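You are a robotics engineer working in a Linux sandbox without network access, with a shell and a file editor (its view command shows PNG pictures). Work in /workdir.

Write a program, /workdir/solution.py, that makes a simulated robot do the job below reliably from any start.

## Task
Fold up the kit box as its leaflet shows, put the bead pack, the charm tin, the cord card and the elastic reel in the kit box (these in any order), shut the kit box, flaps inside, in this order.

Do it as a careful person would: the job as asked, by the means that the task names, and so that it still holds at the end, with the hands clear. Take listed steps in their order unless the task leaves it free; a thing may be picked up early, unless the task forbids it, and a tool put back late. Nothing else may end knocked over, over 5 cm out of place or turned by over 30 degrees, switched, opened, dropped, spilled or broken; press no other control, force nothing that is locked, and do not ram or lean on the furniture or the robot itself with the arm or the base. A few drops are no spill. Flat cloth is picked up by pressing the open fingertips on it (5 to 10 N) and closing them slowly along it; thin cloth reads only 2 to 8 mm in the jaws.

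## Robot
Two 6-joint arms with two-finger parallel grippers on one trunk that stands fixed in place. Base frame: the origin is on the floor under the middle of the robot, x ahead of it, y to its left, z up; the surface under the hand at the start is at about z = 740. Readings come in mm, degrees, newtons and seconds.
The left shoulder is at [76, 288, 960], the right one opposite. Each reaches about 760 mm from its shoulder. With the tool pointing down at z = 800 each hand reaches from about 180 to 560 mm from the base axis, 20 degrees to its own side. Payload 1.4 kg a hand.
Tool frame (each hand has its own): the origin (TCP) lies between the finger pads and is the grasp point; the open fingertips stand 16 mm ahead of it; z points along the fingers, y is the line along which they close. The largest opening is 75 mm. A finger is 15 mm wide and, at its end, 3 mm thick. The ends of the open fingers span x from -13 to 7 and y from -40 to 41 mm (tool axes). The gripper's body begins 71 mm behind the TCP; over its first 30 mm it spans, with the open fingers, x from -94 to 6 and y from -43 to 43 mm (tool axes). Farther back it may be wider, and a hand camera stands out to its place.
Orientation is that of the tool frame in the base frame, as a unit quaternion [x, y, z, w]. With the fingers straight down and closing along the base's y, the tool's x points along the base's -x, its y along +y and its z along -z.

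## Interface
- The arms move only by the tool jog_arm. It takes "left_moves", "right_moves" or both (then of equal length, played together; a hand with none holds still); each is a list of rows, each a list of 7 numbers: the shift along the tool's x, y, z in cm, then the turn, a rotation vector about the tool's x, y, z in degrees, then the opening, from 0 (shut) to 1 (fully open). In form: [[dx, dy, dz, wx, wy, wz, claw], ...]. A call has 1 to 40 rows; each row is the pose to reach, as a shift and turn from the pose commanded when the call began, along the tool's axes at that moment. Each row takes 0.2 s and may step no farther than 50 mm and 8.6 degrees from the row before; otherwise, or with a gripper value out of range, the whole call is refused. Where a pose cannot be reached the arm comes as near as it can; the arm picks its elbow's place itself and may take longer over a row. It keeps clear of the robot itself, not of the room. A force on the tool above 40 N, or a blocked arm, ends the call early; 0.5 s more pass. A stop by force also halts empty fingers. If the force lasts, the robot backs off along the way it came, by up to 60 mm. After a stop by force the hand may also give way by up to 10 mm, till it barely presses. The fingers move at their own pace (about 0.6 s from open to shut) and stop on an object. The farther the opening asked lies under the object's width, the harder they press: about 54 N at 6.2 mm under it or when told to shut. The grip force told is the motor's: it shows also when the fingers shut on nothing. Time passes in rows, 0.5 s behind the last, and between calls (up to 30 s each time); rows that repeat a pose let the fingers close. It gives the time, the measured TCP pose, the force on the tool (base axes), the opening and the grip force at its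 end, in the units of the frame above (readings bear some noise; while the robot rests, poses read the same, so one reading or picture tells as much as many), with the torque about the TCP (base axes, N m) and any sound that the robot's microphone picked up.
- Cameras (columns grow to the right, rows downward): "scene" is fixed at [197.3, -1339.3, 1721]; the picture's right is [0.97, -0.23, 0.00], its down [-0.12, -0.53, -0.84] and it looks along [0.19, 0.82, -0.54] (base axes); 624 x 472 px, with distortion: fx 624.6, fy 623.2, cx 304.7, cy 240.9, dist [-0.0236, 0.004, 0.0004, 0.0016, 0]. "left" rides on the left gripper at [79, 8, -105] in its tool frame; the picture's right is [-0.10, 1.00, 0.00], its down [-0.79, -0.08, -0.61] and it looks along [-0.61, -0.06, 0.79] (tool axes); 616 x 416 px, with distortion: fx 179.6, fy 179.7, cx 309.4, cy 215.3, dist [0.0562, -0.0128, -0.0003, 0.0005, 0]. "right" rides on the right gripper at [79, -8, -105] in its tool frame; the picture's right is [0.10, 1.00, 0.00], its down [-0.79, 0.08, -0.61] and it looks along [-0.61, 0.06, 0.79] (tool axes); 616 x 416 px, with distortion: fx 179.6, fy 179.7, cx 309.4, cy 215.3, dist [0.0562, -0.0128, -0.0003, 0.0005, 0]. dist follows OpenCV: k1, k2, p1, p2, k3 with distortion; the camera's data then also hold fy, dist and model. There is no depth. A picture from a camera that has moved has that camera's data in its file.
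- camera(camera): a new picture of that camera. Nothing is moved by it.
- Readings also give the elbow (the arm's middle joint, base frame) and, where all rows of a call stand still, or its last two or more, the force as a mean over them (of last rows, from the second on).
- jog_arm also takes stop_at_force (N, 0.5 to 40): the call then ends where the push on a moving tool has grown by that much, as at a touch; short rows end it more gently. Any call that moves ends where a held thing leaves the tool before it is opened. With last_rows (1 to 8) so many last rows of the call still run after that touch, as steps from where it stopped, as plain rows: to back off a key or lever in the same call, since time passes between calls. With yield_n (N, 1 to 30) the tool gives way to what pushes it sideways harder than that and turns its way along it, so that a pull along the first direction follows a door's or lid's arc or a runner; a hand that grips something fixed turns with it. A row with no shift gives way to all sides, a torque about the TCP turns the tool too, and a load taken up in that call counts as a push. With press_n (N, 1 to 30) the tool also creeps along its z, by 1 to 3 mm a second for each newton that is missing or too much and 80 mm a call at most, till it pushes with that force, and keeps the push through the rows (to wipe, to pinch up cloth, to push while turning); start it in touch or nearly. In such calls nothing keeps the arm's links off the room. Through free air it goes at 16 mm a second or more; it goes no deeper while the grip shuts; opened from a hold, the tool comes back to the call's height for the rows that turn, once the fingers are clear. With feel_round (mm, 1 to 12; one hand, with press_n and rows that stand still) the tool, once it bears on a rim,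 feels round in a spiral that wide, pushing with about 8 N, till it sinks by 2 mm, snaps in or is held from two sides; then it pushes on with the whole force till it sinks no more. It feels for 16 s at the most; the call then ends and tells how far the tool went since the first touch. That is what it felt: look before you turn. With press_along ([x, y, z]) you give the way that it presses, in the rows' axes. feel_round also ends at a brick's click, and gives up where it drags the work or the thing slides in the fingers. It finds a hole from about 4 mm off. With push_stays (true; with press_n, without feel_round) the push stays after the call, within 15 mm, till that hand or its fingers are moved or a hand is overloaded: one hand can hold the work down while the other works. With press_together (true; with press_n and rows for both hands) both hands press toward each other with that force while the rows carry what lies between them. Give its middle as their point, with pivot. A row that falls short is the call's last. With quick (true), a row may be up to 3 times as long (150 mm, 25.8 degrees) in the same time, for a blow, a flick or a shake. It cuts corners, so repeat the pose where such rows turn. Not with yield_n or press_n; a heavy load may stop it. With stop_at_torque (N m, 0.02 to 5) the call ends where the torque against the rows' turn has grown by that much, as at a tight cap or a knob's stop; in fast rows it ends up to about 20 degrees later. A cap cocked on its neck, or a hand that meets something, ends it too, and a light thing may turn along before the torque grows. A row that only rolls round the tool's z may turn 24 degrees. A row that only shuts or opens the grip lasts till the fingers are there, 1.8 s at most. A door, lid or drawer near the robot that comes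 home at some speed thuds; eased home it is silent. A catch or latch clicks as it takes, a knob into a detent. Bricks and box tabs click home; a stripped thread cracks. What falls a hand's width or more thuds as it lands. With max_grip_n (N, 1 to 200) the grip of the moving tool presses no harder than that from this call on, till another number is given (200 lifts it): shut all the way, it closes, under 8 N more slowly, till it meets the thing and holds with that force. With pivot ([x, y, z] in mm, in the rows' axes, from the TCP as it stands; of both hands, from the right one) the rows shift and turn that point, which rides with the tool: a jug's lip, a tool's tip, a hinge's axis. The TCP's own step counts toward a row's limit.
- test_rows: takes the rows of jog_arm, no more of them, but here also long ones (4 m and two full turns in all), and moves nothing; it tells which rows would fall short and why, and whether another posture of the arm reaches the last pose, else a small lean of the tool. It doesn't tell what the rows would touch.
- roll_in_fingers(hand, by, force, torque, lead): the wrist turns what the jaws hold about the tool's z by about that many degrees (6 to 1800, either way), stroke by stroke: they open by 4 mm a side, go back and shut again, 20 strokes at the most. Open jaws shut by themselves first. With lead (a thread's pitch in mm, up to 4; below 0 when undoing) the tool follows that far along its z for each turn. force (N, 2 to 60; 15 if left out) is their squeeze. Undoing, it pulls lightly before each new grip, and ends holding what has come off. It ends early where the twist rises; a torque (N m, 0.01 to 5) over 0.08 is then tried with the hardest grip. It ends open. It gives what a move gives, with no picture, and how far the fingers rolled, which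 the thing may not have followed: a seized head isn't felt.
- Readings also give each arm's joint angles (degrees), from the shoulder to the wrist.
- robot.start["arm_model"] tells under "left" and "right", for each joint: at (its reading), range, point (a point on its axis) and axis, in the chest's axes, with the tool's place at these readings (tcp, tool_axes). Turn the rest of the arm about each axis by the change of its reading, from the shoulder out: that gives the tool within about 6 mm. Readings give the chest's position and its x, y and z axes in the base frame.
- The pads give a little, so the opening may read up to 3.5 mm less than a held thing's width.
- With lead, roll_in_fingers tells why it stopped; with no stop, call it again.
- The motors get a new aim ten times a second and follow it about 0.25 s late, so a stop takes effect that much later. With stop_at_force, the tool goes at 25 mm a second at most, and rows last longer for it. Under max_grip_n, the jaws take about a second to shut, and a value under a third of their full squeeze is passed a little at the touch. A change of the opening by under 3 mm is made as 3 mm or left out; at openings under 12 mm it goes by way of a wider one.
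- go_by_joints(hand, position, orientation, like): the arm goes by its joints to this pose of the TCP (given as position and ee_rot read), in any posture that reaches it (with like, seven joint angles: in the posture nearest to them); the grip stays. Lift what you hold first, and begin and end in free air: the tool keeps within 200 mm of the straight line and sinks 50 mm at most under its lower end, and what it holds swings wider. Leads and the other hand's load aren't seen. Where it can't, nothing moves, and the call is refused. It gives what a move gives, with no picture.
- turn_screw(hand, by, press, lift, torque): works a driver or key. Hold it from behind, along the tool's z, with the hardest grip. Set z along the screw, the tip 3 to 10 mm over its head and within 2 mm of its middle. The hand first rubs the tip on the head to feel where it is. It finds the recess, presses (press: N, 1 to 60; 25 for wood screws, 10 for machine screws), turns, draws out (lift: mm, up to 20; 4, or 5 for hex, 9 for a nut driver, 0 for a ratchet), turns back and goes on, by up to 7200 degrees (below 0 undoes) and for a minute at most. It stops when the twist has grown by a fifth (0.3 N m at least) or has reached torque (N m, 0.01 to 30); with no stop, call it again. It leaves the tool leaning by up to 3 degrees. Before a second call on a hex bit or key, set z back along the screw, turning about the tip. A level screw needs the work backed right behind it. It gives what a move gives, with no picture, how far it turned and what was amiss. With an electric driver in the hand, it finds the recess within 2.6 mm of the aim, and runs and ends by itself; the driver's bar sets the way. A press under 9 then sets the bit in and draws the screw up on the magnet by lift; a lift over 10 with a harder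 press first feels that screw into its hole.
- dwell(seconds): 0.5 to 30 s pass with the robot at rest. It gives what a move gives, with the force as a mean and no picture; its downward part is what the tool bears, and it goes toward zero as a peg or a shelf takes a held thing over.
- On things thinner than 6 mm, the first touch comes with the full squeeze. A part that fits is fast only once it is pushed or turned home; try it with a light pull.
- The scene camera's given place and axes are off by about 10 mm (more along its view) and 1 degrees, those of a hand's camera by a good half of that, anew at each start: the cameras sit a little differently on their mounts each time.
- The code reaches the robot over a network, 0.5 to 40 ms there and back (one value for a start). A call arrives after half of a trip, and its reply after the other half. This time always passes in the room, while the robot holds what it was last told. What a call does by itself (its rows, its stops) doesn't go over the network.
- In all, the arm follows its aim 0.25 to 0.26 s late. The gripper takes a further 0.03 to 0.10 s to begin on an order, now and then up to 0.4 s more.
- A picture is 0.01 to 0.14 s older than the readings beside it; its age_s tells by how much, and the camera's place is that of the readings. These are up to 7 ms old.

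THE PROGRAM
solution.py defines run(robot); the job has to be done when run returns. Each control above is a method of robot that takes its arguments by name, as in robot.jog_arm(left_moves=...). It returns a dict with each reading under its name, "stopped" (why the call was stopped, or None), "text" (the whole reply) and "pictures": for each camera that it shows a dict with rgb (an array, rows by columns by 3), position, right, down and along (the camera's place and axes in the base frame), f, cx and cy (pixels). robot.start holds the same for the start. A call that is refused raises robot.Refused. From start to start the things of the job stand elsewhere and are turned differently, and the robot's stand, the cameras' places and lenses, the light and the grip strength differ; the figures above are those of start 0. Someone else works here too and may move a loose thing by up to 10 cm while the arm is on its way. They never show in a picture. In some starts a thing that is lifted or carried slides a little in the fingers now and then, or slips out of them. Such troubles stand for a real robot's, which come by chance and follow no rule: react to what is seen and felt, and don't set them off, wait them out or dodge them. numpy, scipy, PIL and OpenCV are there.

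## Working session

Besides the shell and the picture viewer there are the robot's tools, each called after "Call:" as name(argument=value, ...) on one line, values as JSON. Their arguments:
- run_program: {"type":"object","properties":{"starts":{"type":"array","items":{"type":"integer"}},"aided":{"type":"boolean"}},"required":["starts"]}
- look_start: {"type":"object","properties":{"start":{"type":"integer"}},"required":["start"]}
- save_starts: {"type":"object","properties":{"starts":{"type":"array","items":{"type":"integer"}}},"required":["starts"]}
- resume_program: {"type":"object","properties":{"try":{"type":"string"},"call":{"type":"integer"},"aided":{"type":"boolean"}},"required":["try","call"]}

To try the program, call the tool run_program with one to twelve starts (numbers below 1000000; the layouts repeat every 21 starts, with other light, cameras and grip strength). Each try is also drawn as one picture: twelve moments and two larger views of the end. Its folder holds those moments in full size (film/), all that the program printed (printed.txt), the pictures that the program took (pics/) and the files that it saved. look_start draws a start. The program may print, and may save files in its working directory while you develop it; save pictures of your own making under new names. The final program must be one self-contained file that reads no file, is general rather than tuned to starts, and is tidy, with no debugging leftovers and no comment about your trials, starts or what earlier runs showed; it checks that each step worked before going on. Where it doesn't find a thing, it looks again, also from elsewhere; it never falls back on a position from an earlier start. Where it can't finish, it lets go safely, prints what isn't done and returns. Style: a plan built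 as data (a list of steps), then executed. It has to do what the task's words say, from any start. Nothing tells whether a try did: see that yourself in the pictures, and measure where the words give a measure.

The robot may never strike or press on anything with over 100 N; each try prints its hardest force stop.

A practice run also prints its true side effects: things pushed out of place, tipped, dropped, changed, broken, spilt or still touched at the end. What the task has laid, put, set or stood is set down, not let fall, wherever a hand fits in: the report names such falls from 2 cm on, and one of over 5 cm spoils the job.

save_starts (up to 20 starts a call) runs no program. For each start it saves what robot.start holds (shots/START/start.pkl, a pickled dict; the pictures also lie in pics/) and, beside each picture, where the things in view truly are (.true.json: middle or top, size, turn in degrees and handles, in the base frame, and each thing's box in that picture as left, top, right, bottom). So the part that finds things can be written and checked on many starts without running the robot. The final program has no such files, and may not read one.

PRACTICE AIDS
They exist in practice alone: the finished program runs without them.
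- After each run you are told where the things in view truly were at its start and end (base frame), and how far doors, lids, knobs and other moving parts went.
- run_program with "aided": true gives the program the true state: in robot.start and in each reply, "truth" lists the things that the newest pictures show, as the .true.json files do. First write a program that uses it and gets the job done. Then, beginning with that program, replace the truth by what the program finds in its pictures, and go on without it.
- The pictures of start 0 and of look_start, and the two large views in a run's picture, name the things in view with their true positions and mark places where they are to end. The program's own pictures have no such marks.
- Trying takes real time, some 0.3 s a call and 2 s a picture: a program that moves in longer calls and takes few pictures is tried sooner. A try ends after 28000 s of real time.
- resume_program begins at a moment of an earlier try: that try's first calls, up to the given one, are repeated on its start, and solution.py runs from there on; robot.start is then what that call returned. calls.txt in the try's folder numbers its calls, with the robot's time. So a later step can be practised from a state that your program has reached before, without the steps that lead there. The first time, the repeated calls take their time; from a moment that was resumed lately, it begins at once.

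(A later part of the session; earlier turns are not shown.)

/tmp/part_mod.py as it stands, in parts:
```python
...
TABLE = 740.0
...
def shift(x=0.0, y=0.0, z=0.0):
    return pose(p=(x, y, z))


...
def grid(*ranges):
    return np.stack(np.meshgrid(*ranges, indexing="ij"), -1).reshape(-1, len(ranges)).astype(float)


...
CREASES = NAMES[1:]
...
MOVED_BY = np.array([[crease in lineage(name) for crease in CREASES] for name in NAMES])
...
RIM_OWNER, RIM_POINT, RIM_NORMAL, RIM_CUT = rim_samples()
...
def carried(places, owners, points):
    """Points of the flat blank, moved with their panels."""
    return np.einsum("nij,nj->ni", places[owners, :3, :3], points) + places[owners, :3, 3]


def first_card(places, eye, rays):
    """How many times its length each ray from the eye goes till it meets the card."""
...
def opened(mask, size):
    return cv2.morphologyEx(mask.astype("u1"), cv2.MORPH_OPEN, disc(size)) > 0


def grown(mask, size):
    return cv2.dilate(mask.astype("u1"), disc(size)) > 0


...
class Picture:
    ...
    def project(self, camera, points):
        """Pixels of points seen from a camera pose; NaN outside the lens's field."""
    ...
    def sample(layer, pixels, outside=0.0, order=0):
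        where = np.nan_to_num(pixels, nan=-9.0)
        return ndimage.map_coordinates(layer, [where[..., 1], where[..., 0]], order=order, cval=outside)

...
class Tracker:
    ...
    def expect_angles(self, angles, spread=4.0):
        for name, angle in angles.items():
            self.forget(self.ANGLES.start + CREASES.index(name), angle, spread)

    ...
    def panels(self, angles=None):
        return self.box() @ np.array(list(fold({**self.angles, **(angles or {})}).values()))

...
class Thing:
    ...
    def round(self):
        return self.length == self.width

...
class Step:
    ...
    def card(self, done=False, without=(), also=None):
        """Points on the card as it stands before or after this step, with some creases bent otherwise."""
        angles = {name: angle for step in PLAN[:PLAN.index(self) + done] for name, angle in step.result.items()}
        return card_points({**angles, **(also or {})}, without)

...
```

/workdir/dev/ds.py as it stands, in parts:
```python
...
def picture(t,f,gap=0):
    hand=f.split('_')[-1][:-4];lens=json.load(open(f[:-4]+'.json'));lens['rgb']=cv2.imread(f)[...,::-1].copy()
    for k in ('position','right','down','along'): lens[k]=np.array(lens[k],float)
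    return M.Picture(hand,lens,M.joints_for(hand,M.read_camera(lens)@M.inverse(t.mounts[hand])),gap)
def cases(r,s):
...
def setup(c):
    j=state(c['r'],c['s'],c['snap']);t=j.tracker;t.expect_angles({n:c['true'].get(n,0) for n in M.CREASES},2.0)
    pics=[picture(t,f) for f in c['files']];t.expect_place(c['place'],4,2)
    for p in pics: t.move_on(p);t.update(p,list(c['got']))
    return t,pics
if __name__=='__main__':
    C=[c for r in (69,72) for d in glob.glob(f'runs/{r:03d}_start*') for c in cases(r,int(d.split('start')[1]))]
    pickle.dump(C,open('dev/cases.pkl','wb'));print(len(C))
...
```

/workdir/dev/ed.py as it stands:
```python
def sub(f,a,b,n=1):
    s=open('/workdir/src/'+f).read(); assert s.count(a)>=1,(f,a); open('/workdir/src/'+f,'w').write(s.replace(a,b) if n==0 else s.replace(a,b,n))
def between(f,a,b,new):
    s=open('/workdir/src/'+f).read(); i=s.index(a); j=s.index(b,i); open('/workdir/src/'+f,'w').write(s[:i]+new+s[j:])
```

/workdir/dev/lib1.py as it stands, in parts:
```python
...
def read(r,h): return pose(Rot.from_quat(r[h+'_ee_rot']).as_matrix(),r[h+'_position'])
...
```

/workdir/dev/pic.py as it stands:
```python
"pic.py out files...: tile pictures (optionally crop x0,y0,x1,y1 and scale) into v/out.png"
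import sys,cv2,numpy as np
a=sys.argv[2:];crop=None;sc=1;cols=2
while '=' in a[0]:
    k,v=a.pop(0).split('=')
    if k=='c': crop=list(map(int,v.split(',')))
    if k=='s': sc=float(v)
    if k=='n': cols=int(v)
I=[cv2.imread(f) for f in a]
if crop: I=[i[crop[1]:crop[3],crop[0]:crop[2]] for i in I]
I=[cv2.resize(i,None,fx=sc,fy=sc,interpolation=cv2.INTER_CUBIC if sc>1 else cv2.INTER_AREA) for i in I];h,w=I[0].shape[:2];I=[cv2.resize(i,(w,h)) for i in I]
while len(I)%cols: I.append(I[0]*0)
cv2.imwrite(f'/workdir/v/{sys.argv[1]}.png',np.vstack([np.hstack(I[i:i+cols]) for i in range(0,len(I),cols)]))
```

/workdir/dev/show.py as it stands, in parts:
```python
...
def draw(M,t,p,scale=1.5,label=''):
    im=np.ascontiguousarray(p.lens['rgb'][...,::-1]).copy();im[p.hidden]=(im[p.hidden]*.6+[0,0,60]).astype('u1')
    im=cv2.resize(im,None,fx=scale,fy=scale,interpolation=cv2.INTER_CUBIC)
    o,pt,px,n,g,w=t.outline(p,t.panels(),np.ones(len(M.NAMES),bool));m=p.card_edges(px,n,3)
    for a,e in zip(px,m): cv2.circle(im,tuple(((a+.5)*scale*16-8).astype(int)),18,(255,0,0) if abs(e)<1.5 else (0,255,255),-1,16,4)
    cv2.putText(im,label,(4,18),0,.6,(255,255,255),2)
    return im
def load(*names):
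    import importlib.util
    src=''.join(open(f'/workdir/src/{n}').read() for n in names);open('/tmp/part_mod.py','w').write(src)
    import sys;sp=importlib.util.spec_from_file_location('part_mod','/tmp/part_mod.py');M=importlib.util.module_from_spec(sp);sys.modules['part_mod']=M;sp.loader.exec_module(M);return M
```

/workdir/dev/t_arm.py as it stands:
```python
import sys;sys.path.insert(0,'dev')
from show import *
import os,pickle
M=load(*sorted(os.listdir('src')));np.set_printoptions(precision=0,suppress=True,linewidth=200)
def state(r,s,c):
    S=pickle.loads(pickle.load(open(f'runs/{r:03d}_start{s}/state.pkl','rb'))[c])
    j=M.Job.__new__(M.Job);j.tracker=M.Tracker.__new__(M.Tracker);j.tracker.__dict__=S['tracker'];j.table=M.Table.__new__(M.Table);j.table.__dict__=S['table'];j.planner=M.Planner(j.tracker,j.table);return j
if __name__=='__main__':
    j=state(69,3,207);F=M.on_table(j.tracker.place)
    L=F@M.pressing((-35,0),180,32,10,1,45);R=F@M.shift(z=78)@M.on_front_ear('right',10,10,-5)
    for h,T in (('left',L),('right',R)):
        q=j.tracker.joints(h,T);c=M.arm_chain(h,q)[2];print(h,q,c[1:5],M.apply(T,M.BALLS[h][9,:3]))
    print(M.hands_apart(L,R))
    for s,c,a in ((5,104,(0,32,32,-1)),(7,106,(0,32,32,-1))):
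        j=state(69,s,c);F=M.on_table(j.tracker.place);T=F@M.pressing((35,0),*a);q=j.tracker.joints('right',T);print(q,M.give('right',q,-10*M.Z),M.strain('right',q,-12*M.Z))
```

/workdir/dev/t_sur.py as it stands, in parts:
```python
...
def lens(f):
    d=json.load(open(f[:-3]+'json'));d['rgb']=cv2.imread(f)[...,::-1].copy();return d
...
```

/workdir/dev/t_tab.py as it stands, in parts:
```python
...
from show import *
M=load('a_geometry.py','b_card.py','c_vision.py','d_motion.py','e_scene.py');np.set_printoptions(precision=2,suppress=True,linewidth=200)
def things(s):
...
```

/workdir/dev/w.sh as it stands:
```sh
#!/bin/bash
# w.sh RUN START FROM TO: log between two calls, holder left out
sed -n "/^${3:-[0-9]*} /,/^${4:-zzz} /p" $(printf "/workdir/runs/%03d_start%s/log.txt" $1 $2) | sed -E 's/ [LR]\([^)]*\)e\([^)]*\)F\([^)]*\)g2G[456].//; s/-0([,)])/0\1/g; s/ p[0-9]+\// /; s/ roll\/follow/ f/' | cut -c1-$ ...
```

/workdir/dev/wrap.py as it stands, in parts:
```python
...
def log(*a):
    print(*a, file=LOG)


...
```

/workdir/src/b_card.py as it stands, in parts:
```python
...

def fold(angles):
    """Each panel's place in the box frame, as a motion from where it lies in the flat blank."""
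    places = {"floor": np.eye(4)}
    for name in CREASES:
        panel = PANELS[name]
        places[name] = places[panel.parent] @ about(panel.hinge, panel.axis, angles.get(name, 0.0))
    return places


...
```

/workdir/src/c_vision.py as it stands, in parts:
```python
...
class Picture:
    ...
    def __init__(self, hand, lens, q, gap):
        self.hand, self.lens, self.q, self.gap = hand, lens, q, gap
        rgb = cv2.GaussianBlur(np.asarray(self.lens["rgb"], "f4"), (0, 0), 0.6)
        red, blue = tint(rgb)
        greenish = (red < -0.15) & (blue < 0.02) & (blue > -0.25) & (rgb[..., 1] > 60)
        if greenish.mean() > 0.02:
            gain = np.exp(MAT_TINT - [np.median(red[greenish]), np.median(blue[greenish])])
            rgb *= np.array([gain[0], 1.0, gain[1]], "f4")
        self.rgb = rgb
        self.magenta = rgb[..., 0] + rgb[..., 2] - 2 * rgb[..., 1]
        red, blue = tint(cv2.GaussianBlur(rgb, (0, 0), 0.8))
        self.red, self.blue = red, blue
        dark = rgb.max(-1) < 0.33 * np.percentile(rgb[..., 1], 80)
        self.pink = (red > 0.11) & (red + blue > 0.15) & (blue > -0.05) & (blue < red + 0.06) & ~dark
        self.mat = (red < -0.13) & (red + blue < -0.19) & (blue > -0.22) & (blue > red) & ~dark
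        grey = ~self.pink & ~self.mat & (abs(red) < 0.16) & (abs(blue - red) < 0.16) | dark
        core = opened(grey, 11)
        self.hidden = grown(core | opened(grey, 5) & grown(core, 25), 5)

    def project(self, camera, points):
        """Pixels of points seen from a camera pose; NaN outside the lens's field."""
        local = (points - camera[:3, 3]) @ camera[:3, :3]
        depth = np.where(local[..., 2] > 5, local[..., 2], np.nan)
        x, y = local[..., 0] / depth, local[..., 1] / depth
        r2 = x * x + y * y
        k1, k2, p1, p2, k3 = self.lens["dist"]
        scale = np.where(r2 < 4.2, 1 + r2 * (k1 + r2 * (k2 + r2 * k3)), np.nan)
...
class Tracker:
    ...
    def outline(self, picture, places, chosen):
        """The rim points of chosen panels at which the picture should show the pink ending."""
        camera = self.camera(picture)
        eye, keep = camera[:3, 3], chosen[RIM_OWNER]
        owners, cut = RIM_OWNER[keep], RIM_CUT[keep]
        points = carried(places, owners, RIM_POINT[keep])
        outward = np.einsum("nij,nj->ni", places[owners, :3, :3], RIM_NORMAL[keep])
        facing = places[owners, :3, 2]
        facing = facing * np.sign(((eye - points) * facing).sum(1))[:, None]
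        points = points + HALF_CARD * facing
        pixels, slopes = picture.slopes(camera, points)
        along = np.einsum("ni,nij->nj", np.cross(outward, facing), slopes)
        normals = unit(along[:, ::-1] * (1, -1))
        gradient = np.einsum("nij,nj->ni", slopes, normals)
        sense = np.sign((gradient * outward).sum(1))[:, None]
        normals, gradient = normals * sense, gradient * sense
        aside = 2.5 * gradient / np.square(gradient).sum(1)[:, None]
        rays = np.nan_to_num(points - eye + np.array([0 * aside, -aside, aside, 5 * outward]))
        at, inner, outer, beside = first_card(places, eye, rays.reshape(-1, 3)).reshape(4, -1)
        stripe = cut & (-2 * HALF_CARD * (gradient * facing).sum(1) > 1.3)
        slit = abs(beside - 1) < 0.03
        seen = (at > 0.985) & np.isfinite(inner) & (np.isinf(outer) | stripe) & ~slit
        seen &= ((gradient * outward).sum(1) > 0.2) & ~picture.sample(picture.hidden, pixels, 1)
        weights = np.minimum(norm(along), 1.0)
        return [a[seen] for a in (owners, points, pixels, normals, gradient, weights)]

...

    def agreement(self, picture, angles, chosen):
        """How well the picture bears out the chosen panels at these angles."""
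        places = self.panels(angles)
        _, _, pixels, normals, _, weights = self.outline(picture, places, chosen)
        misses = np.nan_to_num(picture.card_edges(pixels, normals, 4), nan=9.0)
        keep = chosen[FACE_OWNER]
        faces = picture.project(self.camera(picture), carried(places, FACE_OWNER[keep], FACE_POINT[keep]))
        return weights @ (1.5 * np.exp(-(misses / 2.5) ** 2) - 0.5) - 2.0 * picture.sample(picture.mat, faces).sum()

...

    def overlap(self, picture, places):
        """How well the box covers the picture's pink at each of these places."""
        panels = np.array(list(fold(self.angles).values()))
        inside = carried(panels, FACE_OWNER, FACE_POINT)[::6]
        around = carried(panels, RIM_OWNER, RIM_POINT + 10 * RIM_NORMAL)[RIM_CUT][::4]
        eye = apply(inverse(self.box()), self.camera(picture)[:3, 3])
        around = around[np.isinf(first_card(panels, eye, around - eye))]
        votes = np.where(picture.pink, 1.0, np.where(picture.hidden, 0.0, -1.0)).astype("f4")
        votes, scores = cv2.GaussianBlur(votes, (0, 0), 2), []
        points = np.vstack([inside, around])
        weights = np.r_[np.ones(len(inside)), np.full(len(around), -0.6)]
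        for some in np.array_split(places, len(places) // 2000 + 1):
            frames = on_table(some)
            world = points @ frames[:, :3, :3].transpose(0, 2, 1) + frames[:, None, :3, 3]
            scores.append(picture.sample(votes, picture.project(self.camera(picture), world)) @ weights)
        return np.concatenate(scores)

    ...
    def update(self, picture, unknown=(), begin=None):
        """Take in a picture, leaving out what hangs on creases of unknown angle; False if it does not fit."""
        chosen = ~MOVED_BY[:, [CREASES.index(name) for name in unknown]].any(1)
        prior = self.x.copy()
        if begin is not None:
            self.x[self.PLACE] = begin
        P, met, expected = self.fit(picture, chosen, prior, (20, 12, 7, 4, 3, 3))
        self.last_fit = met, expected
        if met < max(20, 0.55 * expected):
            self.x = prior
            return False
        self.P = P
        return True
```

```bash
cd /workdir && sed -i "s/for d in glob.glob(f'runs\/{r:03d}_start\*') for c/for d in sorted(glob.glob(f'runs\/{r:03d}_start*')) if os.path.exists(d+'\/state.pkl') for c/" dev/ds.py && python3 dev/ds.py | sed 's/\.0//g; s/left /l/g; s/right /r/g'
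```

```text
300
5 69 1 97 {'rside': (105, 84)}
34 69 5 120 {'lside': (79, 84), 'lback ear': (8, -2)}
35 69 5 136 {'lside': (79, 84), 'lback ear': (8, -2)}
47 69 6 228 {'front wall': (50, 50), 'wall top': (80, 54), 'inner wall': (14, 37)}
48 69 6 276 {'front wall': (40, 13), 'wall top': (80, 53), 'inner wall': (42, 36)}
49 69 6 319 {'front wall': (40, 13), 'wall top': (80, 53), 'inner wall': (28, 36)}
61 69 9 54 {'lside': (105, 83)}
70 69 9 236 {'front wall': (90, 90), 'wall top': (60, 70), 'inner wall': (98, 106)}
71 69 9 301 {'flap': (0, 10)}
78 69 9 428 {'back wall': (30, 37), 'lid': (10, 0)}
85 72 1 97 {'rside': (105, 84)}
88 72 1 131 {'lside': (79, 82), 'lback ear': (16, -1)}
100 72 10 194 {'rside': (79, 79), 'rfront ear': (8, 85)}
101 72 10 199 {'rside': (79, 79), 'rfront ear': (72, 85)}
103 72 10 229 {'rside': (79, 77), 'rfront ear': (16, 91)}
104 72 10 236 {'rside': (79, 77), 'rfront ear': (8, 91)}
106 72 10 291 {'front wall': (50, 51), 'wall top': (60, 54), 'inner wall': (98, 61)}
157 72 14 551 {'back wall': (90, 87), 'lid': (84, 95)}
160 72 3 55 {'lside': (96, 82)}
188 72 4 55 {'lside': (93, 83)}
190 72 4 100 {'rside': (9, 30)}
191 72 4 113 {'rside': (0, 34)}
192 72 4 120 {'rside': (24, 34)}
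193 72 4 136 {'rside': (27, 42)}
194 72 4 148 {'rside': (33, 46)}
206 72 4 386 {'rwing': (84, 99)}
207 72 4 401 {'rwing': (84, 101)}
208 72 4 416 {'rwing': (84, 101)}
209 72 4 422 {'rwing': (84, 101)}
210 72 4 438 {'rwing': (84, 101)}
211 72 4 453 {'rwing': (84, 101)}
212 72 4 459 {'rwing': (84, 101)}
213 72 4 475 {'rwing': (84, 101)}
214 72 4 490 {'rwing': (84, 101)}
215 72 4 496 {'rwing': (84, 101)}
216 72 4 513 {'rwing': (84, 101)}
217 72 4 528 {'rwing': (84, 101)}
223 72 5 104 {'rside': (105, 86)}
234 72 6 133 {'lside': (95, 83), 'lback ear': (16, 86)}
240 72 6 277 {'flap': (12, 23)}
250 72 6 436 {'back wall': (35, 27), 'lid': (10, 21)}
256 72 7 105 {'rside': (93, 82)}
258 72 7 146 {'lside': (79, 78), 'lfront ear': (16, 85)}
260 72 7 176 {'lside': (79, 83), 'lfront ear': (8, 85)}
261 72 7 191 {'lside': (71, 69), 'lfront ear': (0, 93)}
262 72 7 196 {'lside': (71, 69), 'lfront ear': (0, 93)}
265 72 7 251 {'rside': (71, 76), 'rfront ear': (16, 86)}
266 72 7 256 {'rside': (71, 76), 'rfront ear': (0, 86)}
267 72 7 270 {'rside': (63, 70), 'rfront ear': (8, 91)}
268 72 7 277 {'rside': (63, 70), 'rfront ear': (8, 91)}
269 72 7 291 {'rside': (63, 69), 'rfront ear': (8, 95)}
270 72 7 298 {'rside': (63, 69), 'rfront ear': (8, 95)}
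```

```bash
cd /workdir && cat > dev/t_case.py <<'E'
import sys;sys.path.insert(0,'dev')
from ds import *
C=pickle.load(open('dev/cases.pkl','rb'));rows=[]
for i in map(int,sys.argv[1:]):
    c=C[i];t,pics=setup(c);t.expect_angles(c['true'])
    rows.append(np.hstack([draw(M,t,p,1.25,f'{i} {p.hand}') for p in (pics*2)[:2]]))
cv2.imwrite('v/case.png',np.vstack(rows))
E
python3 dev/t_case.py 85 100 191
```

```text
(no output)
```

View /workdir/v/case.png

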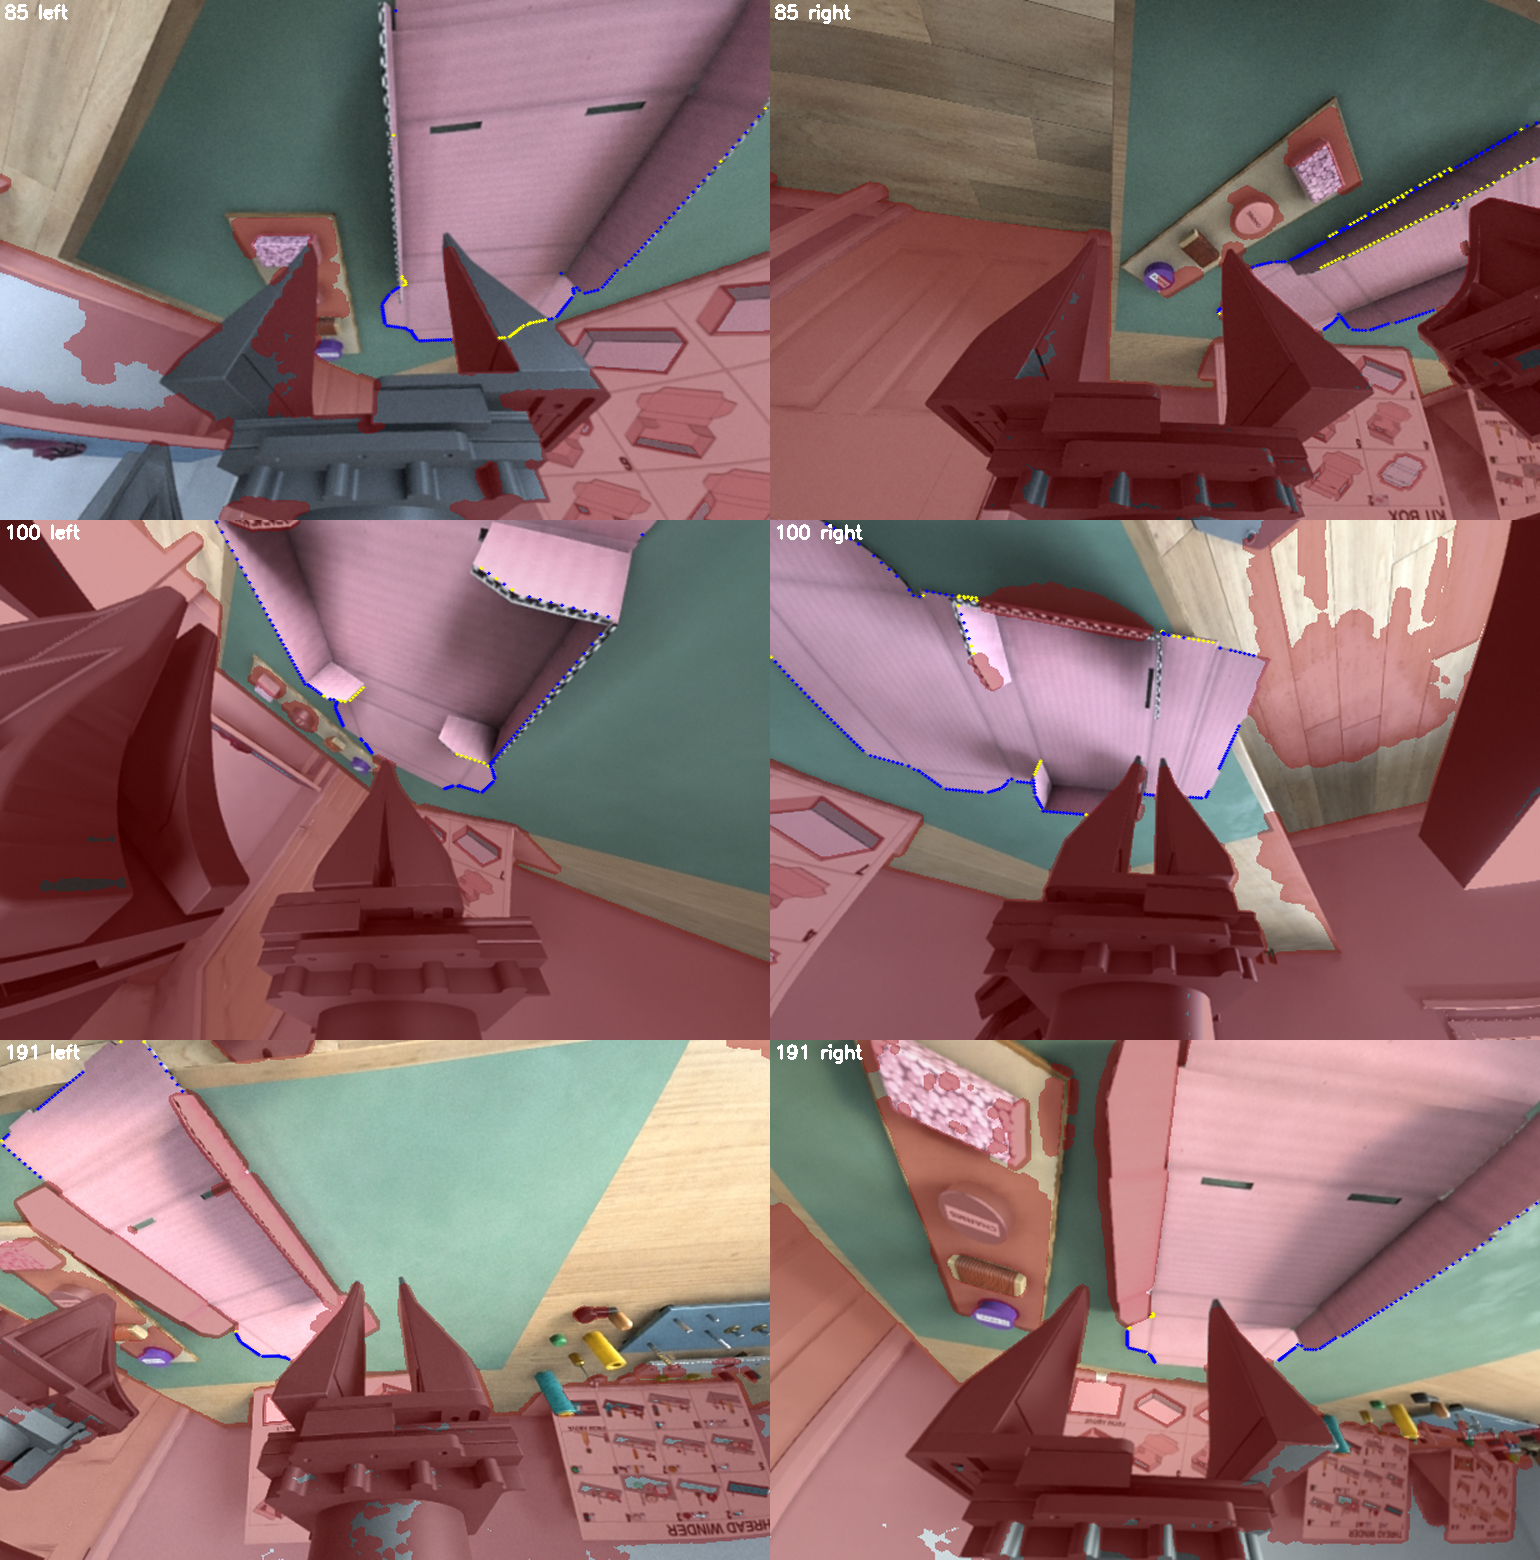

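```bash
cd /workdir
cat > /tmp/a.py <<'E'
import sys;sys.path.insert(0,'dev')
from ds import *
C=pickle.load(open('dev/cases.pkl','rb'))
for i,k,pts in ((191,1,[(290,60),(290,150),(350,60),(420,150),(200,130),(90,100),(200,330)]),(191,0,[(90,190),(200,140),(130,150),(520,120),(400,100)]),(85,1,[(520,165),(480,195),(560,140),(120,80),(400,190)])):
    t,pics=setup(C[i]);p=pics[k]
    for x,y in pts: print(i,k,(x,y),p.lens['rgb'][y-1:y+2,x-1:x+2].mean((0,1)),p.rgb[y,x],'%.2f %.2f'%(p.red[y,x],p.blue[y,x]))
E
python3 /tmp/a.py; python3 dev/t_case.py 207 258; python3 dev/pic.py case s=0.8 n=1 v/case.png
```

```text
191 1 (290, 60) [249. 243. 243.] [237. 243. 254.] -0.02 0.04
191 1 (290, 150) [254. 247. 248.] [242. 246. 260.] -0.02 0.05
191 1 (350, 60) [243. 188. 193.] [232. 189. 202.] 0.20 0.07
191 1 (420, 150) [190. 145. 154.] [181. 144. 161.] 0.22 0.10
191 1 (200, 130) [198. 185. 157.] [189. 186. 165.] 0.02 -0.12
191 1 (90, 100) [105. 131. 112.] [101. 131. 118.] -0.26 -0.11
191 1 (200, 330) [61. 62. 62.] [58. 63. 65.] -0.07 0.04
191 0 (90, 190) [232. 230. 230.] [233. 241. 242.] -0.03 0.01
191 0 (200, 140) [159. 123. 138.] [153. 123. 139.] 0.21 0.12
191 0 (130, 150) [255. 202. 216.] [246. 201. 218.] 0.19 0.08
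191 0 (520, 120) [248. 218. 177.] [240. 218. 178.] 0.09 -0.20
191 0 (400, 100) [158. 200. 183.] [153. 200. 185.] -0.26 -0.08
85 1 (520, 165) [79. 58. 66.] [79. 58. 66.] 0.28 0.12
85 1 (480, 195) [94. 77. 85.] [89. 73. 80.] 0.19 0.09
85 1 (560, 140) [66. 49. 56.] [64. 48. 54.] 0.28 0.12
85 1 (120, 80) [127. 109.  88.] [124. 108.  87.] 0.13 -0.21
85 1 (400, 190) [76. 92. 83.] [76. 92. 82.] -0.18 -0.11
```

View /workdir/v/case.png

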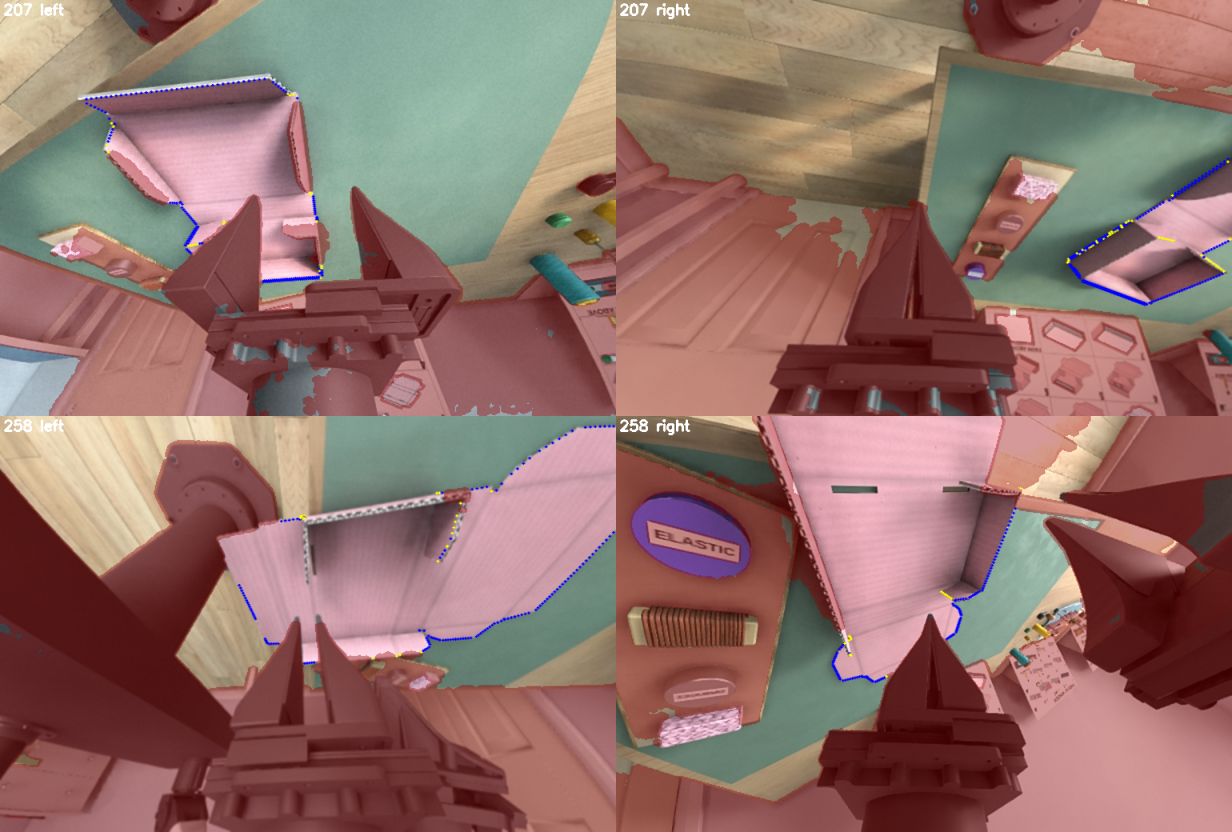

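```bash
cd /workdir && cat > dev/t_feat.py <<'E'
import sys,itertools;sys.path.insert(0,'dev')
from ds import *
from scipy import ndimage
norm,unit=M.norm,M.unit
def rim(t,p,places,chosen):
    camera=t.camera(p);eye,keep=camera[:3,3],chosen[M.RIM_OWNER];owners,cut=M.RIM_OWNER[keep],M.RIM_CUT[keep]
    points=M.carried(places,owners,M.RIM_POINT[keep]);outward=np.einsum("nij,nj->ni",places[owners,:3,:3],M.RIM_NORMAL[keep]);facing=places[owners,:3,2]
    mid=p.project(camera,points)
    facing=facing*np.sign(((eye-points)*facing).sum(1))[:,None];points=points+1.5*facing
    px=p.project(camera,points);along=(p.project(camera,points+0.1*np.cross(outward,facing))-px)*10
    at=M.first_card(places,eye,points-eye);stripe=(unit(eye-points)*outward).sum(1)
    ok=(at>.96)&np.isfinite(px[:,0])&np.isfinite(along[:,0])&(px>3).all(1)&(px<(612,412)).all(1)
    return [a[ok] for a in (px,mid,unit(along[:,::-1]*(1,-1)),np.minimum(norm(along),1),cut,stripe)]
def shape(t,p,places,chosen):
    mask=np.zeros(p.mat.shape,'u1');px=p.project(t.camera(p),M.carried(places,M.RIM_OWNER,M.RIM_POINT))
    for i in np.flatnonzero(chosen):
        q=px[(M.RIM_OWNER==i)&np.isfinite(px[:,0])]
        if len(q): cv2.fillConvexPoly(mask,cv2.convexHull(np.round(q).astype('i4')),1)
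    return mask>0
def ranges(c):
    n=list(c['got'])
    if len(n)==1: return {n[0]:np.arange(0,115,3)}
    if 'ear' in n[1]: return {n[0]:np.arange(58,97,4),n[1]:np.arange(-8,121,6)}
    if n[0]=='back wall': return {n[0]:np.arange(0,61,4),n[1]:np.arange(-4,33,4)} if c['true']['back wall']<60 else {n[0]:np.arange(30,95,4),n[1]:np.arange(0,101,4)}
    return {n[0]:np.arange(0,91,10),n[1]:np.arange(0,81,16),n[2]:np.arange(0,113,14)}
def feats(c):
    t,pics=setup(c);R=ranges(c);chosen=M.MOVED_BY[:,[M.CREASES.index(n) for n in R]].any(1)
    H=np.array(list(itertools.product(*R.values())),float);F=np.zeros((len(H),16))
    for p in pics:
        L=np.log(cv2.GaussianBlur(p.rgb,(0,0),0.5)+10);gy,gx=np.gradient(L.mean(-1));my,mx=np.gradient(L[...,0]+L[...,2]-2*L[...,1])
        white=p.rgb.min(-1)>205;grey=M.opened(p.hidden&~white,15)
        hp=L.mean(-1)-cv2.GaussianBlur(L.mean(-1),(0,0),1.5);rough=np.sqrt(cv2.GaussianBlur(hp**2,(0,0),1.2))
        base=t.panels({n:c['true'][n] for n in R});static=shape(t,p,base,~chosen)
        far=base.copy();far[chosen]=M.shift(z=-5000)
        px,*_,cut,_=rim(t,p,far,~chosen);known=np.zeros(p.mat.shape,'u1')
        for a in px[cut]: cv2.circle(known,tuple(np.round(a).astype(int)),4,1,-1)
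        other=~p.pink&~p.mat&~p.hidden&~white
        for k,h in enumerate(H):
            places=t.panels(dict(zip(R,h)));px,mid,n,w,cut,stripe=rim(t,p,places,chosen)
            o=np.arange(-4,4.1,1);line=px[:,None]+n[:,None]*o[:,None]
            d=lambda x,y:abs(p.sample(x,line,0,1)*n[:,:1]+p.sample(y,line,0,1)*n[:,1:])
            e=(np.minimum(d(gx,gy)/.06+d(mx,my)/.06,1)*np.exp(-(o/3)**2)).max(1) if len(px) else w
            w=w*~p.sample(grey,px);fresh=p.sample(known,px)==0;r=np.minimum(p.sample(rough,mid,0,1)/.08,1)
            s=cut&(stripe>.25);a=shape(t,p,places,chosen);out=a&~static;big=M.grown(static,7);out=a&~big
            F[k]+=[(w*e)[s&fresh].sum(),w[s&fresh].sum(),(w*r)[s&fresh].sum(),(w*e)[cut&~s&fresh].sum(),w[cut&~s&fresh].sum(),(w*e)[~cut].sum(),w[~cut].sum(),(w*e)[cut&~fresh].sum(),w[cut&~fresh].sum(),
                   *[(out&m).sum()/100 for m in (p.pink,p.mat,white,other,p.hidden&~white&~p.pink&~p.mat)],(a&static&p.mat).sum()/100,(w*r)[cut&~s&fresh].sum()]
    return H,F,np.array([c['true'][n] for n in R])
if __name__=='__main__':
    from multiprocessing import Pool
    C=pickle.load(open('dev/cases.pkl','rb'))
    with Pool(2) as P: pickle.dump(P.map(feats,C,4),open('dev/feats.pkl','wb'))
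E
time OMP_NUM_THREADS=1 python3 dev/t_feat.py 2>&1 | tail -5
cat > dev/t_fit.py <<'E'
import pickle,numpy as np,sys
from scipy import optimize,special
np.set_printoptions(precision=2,suppress=True,linewidth=200)
D=pickle.load(open('dev/feats.pkl','rb'));C=pickle.load(open('dev/cases.pkl','rb'))
def fit(A,show=True):
    def loss(w):
        L=0;G=0
        for H,F,T in D:
            X=F@A;s=X@w;near=-((H-T)**2).sum(1)/2/4**2;near-=near.max()
            a,b=special.logsumexp(s),special.logsumexp(s+near);l=a-b
            g=np.exp(s-a)@X-np.exp(s+near-b)@X;k=1/(1+l/10);L+=10*np.log1p(l/10);G=G+k*g
        return L+w@w*5,G+10*w
    r=optimize.minimize(loss,np.zeros(A.shape[1]),jac=True);w=r.x;print(round(r.fun),w)
    E=[(i,H[(F@A@w).argmax()],T) for i,(H,F,T) in enumerate(D)];e=np.array([abs(h-T).max() for _,h,T in E]);print('median',np.median(e),'>6',(e>6).sum(),'>10',(e>10).sum())
    if show:
        for i,h,T in E:
            if abs(h-T).max()>9: print(' ',i,list(C[i]['got'])[-1],h.astype(int),T.astype(int))
if __name__=='__main__': fit(np.eye(16))
E
python3 dev/t_fit.py
```

```text
141 [ 0.09 -0.63  0.77  0.13 -0.38  0.34 -0.32  0.28 -0.35  0.76 -0.41  0.15 -0.04 -0.18 -0.    0.34]
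median 2.0 >6 31 >10 9
  17 right side [21] [33]
  47 inner wall [50 80 14] [50 54 37]
  48 inner wall [20 16 70] [13 53 36]
  49 inner wall [10 64 28] [13 53 36]
  70 inner wall [90 80 98] [ 90  70 106]
  71 flap [0] [10]
  88 left back ear [82 10] [82 -1]
  106 inner wall [50 80 28] [51 54 61]
  182 right wing [81] [98]
  225 left front ear [74 64] [80 -8]
  278 right wing [84] [100]
real	2m12.619s
user	4m18.836s
sys	0m1.981s
```

```bash
cd /workdir && cat > /tmp/a.py <<'E'
import sys;sys.path.insert(0,'dev')
from t_fit import *
def A(*g):
    a=np.zeros((16,len(g)))
    for j,s in enumerate(g):
        for i in s: a[abs(i),j]=1
    return a
fit(A([2,15],[1,4],[9],[10]))
fit(A([2,15],[1],[4],[9],[10]),0)
fit(A([2],[1],[9],[10]),0)
fit(A([2,15,5,7],[1,4,6,8],[9],[10]),0)
fit(A([2,15],[1,4],[5,7],[6,8],[9],[10]),0)
fit(A([0,3,5,7],[1,4,6,8],[9],[10]),0)
E
python3 /tmp/a.py; python3 dev/t_case.py 225 182; python3 dev/pic.py case s=0.8 n=1 v/case.png
```

```text
152 [ 0.74 -0.45  0.78 -0.83]
median 2.0 >6 36 >10 13
  17 right side [21] [33]
  47 inner wall [50 80 14] [50 54 37]
  48 inner wall [20 16 70] [13 53 36]
  49 inner wall [10 80 14] [13 53 36]
  56 left back ear [82 28] [82 -1]
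  71 flap [0] [10]
  87 left back ear [82 10] [82 -1]
  88 left back ear [82 10] [82 -1]
  106 inner wall [50 80 28] [51 54 61]
  170 right back ear [82  4] [83 49]
  171 right back ear [82  4] [83 49]
  182 right wing [81] [98]
  225 left front ear [74 64] [80 -8]
  278 right wing [84] [100]
153 [ 0.72 -0.43 -0.43  0.78 -0.82]
median 2.0 >6 36 >10 13
154 [ 0.88 -0.63  1.04 -0.79]
median 2.0 >6 33 >10 11
154 [ 0.67 -0.43  0.8  -0.84]
median 2.0 >6 47 >10 14
142 [ 0.78 -0.5   0.54 -0.52  0.71 -0.53]
median 2.0 >6 36 >10 9
197 [ 0.61 -0.47  0.97 -0.98]
median 3.0 >6 60 >10 6
```

View /workdir/v/case.png

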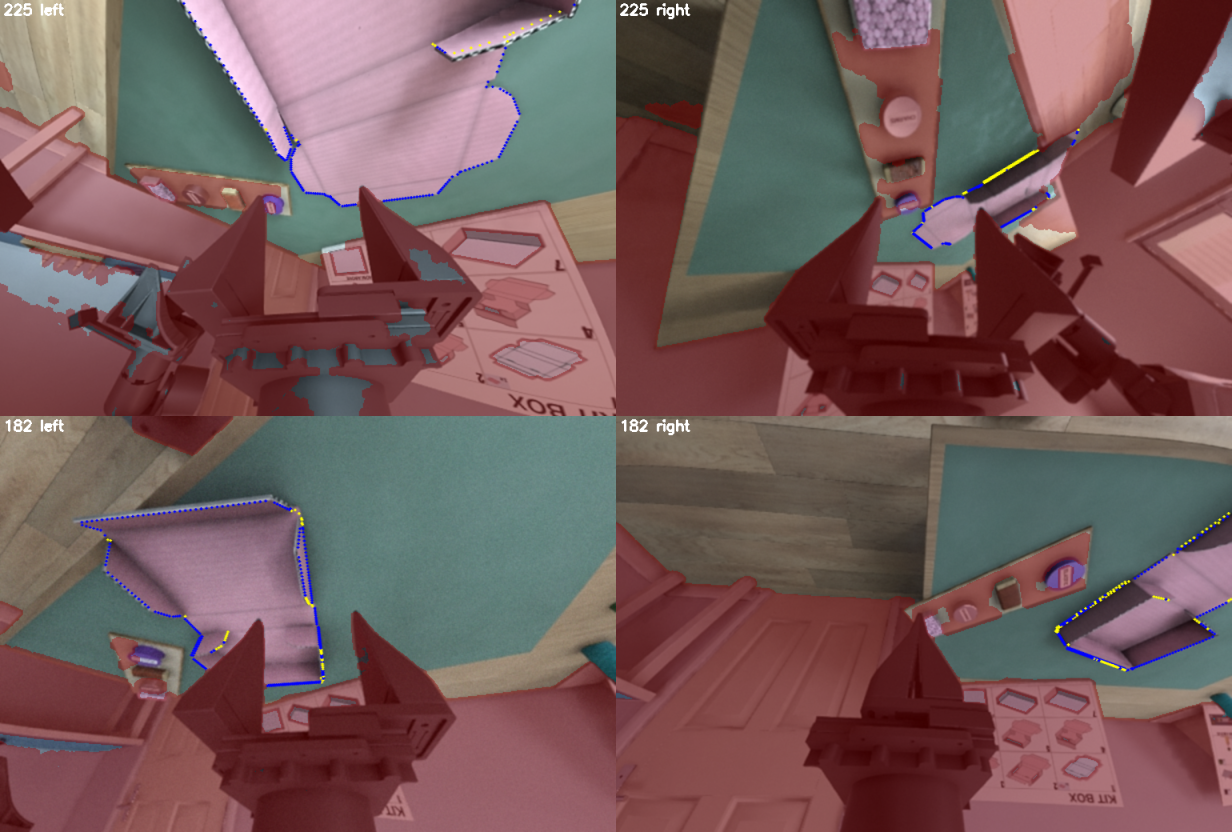

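```bash
cd /workdir && cat > /tmp/a.py <<'E'
import sys;sys.path.insert(0,'dev')
from t_fit import *
for name,ww in (('simple',{2:.74,15:.74,1:-.45,4:-.45,9:.78,10:-.8}),('six',{2:.78,15:.78,1:-.5,4:-.5,5:.54,7:.54,6:-.52,8:-.52,9:.7,10:-.55})):
  w=np.zeros(16)
  for k,v in ww.items(): w[k]=v
  R=[]
  for i,(H,F,T) in enumerate(D):
    s=F@w;h=H[s.argmax()];far=abs(H-h).max(1)>11;R.append((i,abs(h-T).max(),s.max()-s[far].max(),list(C[i]['got'])[-1][-6:]))
  print(name,[(i,int(e),round(m,1),n) for i,e,m,n in R if e>10])
  for th in (1,2,3,4): print(th,sum(m<th for _,_,m,_ in R),{n:f"{sum(m<th for _,_,m,k in R if k==n)}/{sum(k==n for *_,k in R)}" for n in set(r[3] for r in R)})
E
python3 /tmp/a.py | sed 's/np.float64//g; s/np.int64//g'
```

```text
simple [(17, 12, (14.9), 't side'), (47, 26, (4.8), 'r wall'), (48, 37, (0.7), 'r wall'), (49, 27, (0.7), 'r wall'), (56, 29, (0.5), 'ck ear'), (87, 11, (0.3), 'ck ear'), (88, 11, (0.4), 'ck ear'), (106, 33, (1.5), 'r wall'), (170, 45, (0.3), 'ck ear'), (171, 45, (0.6), 'ck ear'), (182, 17, (0.5), 't wing'), (225, 72, (0.3), 'nt ear'), (278, 16, (0.5), 't wing')]
1 28 {'t side': '0/110', 'lid': '1/16', 't wing': '13/54', 'flap': '1/23', 'r wall': '2/5', 'ck ear': '10/48', 'nt ear': '1/44'}
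2 47 {'t side': '1/110', 'lid': '2/16', 't wing': '27/54', 'flap': '3/23', 'r wall': '3/5', 'ck ear': '10/48', 'nt ear': '1/44'}
3 70 {'t side': '7/110', 'lid': '3/16', 't wing': '38/54', 'flap': '3/23', 'r wall': '4/5', 'ck ear': '12/48', 'nt ear': '3/44'}
4 92 {'t side': '11/110', 'lid': '3/16', 't wing': '42/54', 'flap': '7/23', 'r wall': '4/5', 'ck ear': '18/48', 'nt ear': '7/44'}
six [(17, 12, (14.1), 't side'), (47, 26, (3.1), 'r wall'), (48, 37, (0.3), 'r wall'), (49, 11, (0.1), 'r wall'), (56, 29, (0.0), 'ck ear'), (106, 33, (0.0), 'r wall'), (182, 17, (0.4), 't wing'), (225, 72, (0.3), 'nt ear'), (278, 16, (0.3), 't wing')]
1 19 {'t side': '0/110', 'lid': '0/16', 't wing': '9/54', 'flap': '1/23', 'r wall': '4/5', 'ck ear': '4/48', 'nt ear': '1/44'}
2 45 {'t side': '2/110', 'lid': '0/16', 't wing': '25/54', 'flap': '3/23', 'r wall': '4/5', 'ck ear': '10/48', 'nt ear': '1/44'}
3 65 {'t side': '7/110', 'lid': '1/16', 't wing': '38/54', 'flap': '4/23', 'r wall': '4/5', 'ck ear': '10/48', 'nt ear': '1/44'}
4 80 {'t side': '10/110', 'lid': '1/16', 't wing': '41/54', 'flap': '8/23', 'r wall': '5/5', 'ck ear': '11/48', 'nt ear': '4/44'}
```

```bash
cd /workdir && cat > /tmp/e.py <<'E'
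import sys;sys.path.insert(0,'dev')
from ed import *
s=open('src/c_vision.py').read()
a=s.index("    def agreement(self");b=s.index("    def overlap(self")
s=s[:a]+'''    def in_sight(self, picture, places, chosen):
        """The pixels that the chosen panels cover, points along their cut edges, and each one's share of an edge."""
        camera, keep = self.camera(picture), chosen[RIM_OWNER]
        eye, owners, tangents = camera[:3, 3], RIM_OWNER[keep], np.cross(RIM_NORMAL[keep], Z)
        points, ahead = (carried(places, owners, RIM_POINT[keep] + step) for step in (0, tangents))
        pixels = picture.project(camera, points)
        shares = np.minimum(norm(picture.project(camera, ahead) - pixels), 1.0)
        shown, covered = np.isfinite(shares), np.zeros(picture.mat.shape, "u1")
        for owner in np.unique(owners[shown]):
            cv2.fillConvexPoly(covered, cv2.convexHull(pixels[shown & (owners == owner)].round().astype("i4")), 1)
        shown &= RIM_CUT[keep] & (first_card(places, eye, points - eye) > 0.96)
        return covered > 0, pixels[shown], shares[shown]

    def agreement(self, picture, creases, trials):
        """How well the picture bears out each trial of angles for some creases, as the log of a likelihood.

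        What counts is pink where panels would be and sharp contrast along their edges, unless the rest explains it.
        """
        chosen, rest = hung_on(creases), self.panels()
        rest[chosen] = shift(z=-TABLE)
        covered, pixels, _ = self.in_sight(picture, rest, ~chosen)
        faces = (1.0 * picture.pink - picture.mat) * ~grown(covered, 7) / 128
        edges, scores = (0.75 * picture.contrast() - 0.45) * ~opened(picture.hidden & ~picture.glare, 15), []
        for pixel in pixels.round().astype(int).tolist():
            cv2.circle(edges, pixel, 4, 0.0, -1)
        for trial in trials:
            covered, pixels, shares = self.in_sight(picture, self.panels(dict(zip(creases, trial))), chosen)
            scores.append(faces[covered].sum() + shares @ picture.sample(edges, pixels, order=1))
        return np.array(scores)

'''+s[b:]
s=s.replace('''        chosen = ~MOVED_BY[:, [CREASES.index(name) for name in unknown]].any(1)
        prior = self.x.copy()''','''        chosen, prior = ~hung_on(unknown), self.x.copy()''')
s=s.replace('''        self.hidden = grown(core | opened(grey, 5) & grown(core, 25), 5)
''','''        self.hidden = grown(core | opened(grey, 5) & grown(core, 25), 5)
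        self.glare = rgb.min(-1) > 205

    def contrast(self):
        """From 0 on plain surfaces to 1 at sharp edges and on the corrugation of cut card."""
        level = np.log(cv2.GaussianBlur(self.rgb, (0, 0), 0.5) + 10).mean(-1)
        detail = level - cv2.GaussianBlur(level, (0, 0), 1.5)
        return np.minimum(np.sqrt(cv2.GaussianBlur(detail ** 2, (0, 0), 1.2)) / 0.08, 1.0)
''')
open('src/c_vision.py','w').write(s)
sub('b_card.py','''

def fold(angles):''','''

def hung_on(creases):
    """Which panels move with any of these creases."""
    return MOVED_BY[:, [CREASES.index(name) for name in creases]].any(1)


def fold(angles):''')
E
python3 /tmp/e.py && cat > dev/t_scan.py <<'E'
import sys,time;sys.path.insert(0,'dev')
from ds import *
from t_feat import ranges
def one(c):
    t,pics=setup(c);R=ranges(c);H=M.grid(*R.values());t0=time.time();s=sum(t.agreement(p,list(R),H) for p in pics);h=H[s.argmax()];T=np.array([c['true'][n] for n in R])
    return abs(h-T).max(),s.max()-s[abs(H-h).max(1)>11].max(),list(R)[-1][-6:],time.time()-t0
if __name__=='__main__':
    from multiprocessing import Pool
    C=pickle.load(open('dev/cases.pkl','rb'))
    with Pool(2) as P: R=P.map(one,C,4)
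    print([(i,int(e),round(float(m),1),n) for i,(e,m,n,_) in enumerate(R) if e>10],np.median([r[0] for r in R]),max(r[3] for r in R))
    for th in (1,1.5,2): print(th,{n:f"{sum(m<th for _,m,k,_ in R if k==n)}/{sum(r[2]==n for r in R)}" for n in set(r[2] for r in R)})
E
OMP_NUM_THREADS=1 python3 dev/t_scan.py; bash dev/w.sh 72 3 126 138 230; bash dev/w.sh 72 3 470 479 230;  grep -h "team@" runs/072_start3/log.txt | sed -n '3,7p;16,30p' | cut -c1-150
```

```text
[(17, 12, 14.9, 't side'), (47, 26, 1.1, 'r wall'), (48, 37, 0.4, 'r wall'), (49, 27, 0.4, 'r wall'), (56, 29, 0.4, 'ck ear'), (86, 11, 0.4, 'ck ear'), (87, 11, 0.2, 'ck ear'), (88, 11, 0.5, 'ck ear'), (106, 33, 1.1, 'r wall'), (170, 39, 0.9, 'ck ear'), (182, 17, 0.6, 't wing'), (225, 72, 0.3, 'nt ear'), (278, 16, 0.7, 't wing')] 2.0 1.3321435451507568
1 {'flap': '1/23', 'lid': '1/16', 'r wall': '2/5', 't wing': '10/54', 't side': '0/110', 'ck ear': '10/48', 'nt ear': '1/44'}
1.5 {'flap': '1/23', 'lid': '2/16', 'r wall': '4/5', 't wing': '23/54', 't side': '2/110', 'ck ear': '10/48', 'nt ear': '1/44'}
2 {'flap': '2/23', 'lid': '2/16', 'r wall': '5/5', 't wing': '27/54', 't side': '2/110', 'ck ear': '10/48', 'nt ear': '1/44'}
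470 approach/travel L(0,257,104)e(0,-1,0)g34 R(-6,-1,102)e(-6,-1,-2)
   look@472 ok n2 fit140,208 place(460,132,18) off(1,-2,0;0.7)
473 hold R(-4,-2,6)e(-4,-2,-5)
474 hold R(-1,0,5)e(-1,0,4)F(0,0,-2) box(2,1,-1;0;t0)
475 hold R(6,3,13)e(6,3,11)F(0,0,-10) box(3,1,-1;0;t0) !! stopped in row 3 (right hand): the arm was blocked (hand on something outside); the commanded pose is now the measured one
476 halt/get_in_st R(5,2,12)e(5,2,11)F(0,0,-10) box(3,1,-1;0;t0)
477 halt/get_in_st R(4,3,12)e(4,3,10)F(0,0,-10) box(3,1,-1;0;t0)
   FAILED stopped in row 3 (right hand): the arm was blocked (hand on something outside); the commanded pose is now the measured one
478 let_go L(-4,252,104)e(0,-1,0)g74 R(0,1,4)e(0,0,0) box(3,1,0;0;t0)
479 let_go/rise R(-1,0,100)e(-1,-1,-3) box(3,1,0;0;t0)
   team@127 [('l', ['left', 50, 18]), ('r', [[35, 0], 0, 32, 10, 1])] margin 11
   team@143 [('l', ['left', 75, 18]), ('r', [[35, 0], 0, 32, 10, -1])] margin 10
   team@158 [('l', ['left', 50, 18]), ('r', [[35, 0], 0, 32, 10, 1])] margin 8
   team@174 [('l', ['left', 75, 18]), ('r', [[15, 0], -40, 32, 32, 1])] margin 5
   team@199 [('l', ['left', 40, 10]), ('r', [[35, 0], 0, 32, 10, -1])] margin 10
   team@484 [('l', [25, 1]), ('r', [[0, 0], 235, 32, 32, -1])] margin 6
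   team@510 [('l', [0, 1]), ('r', [[0, 15], 235, 32, 15, -1])] margin 6
   team@525 [('l', [0, 1]), ('r', [[0, 15], 235, 32, 15, -1])] margin 5
```

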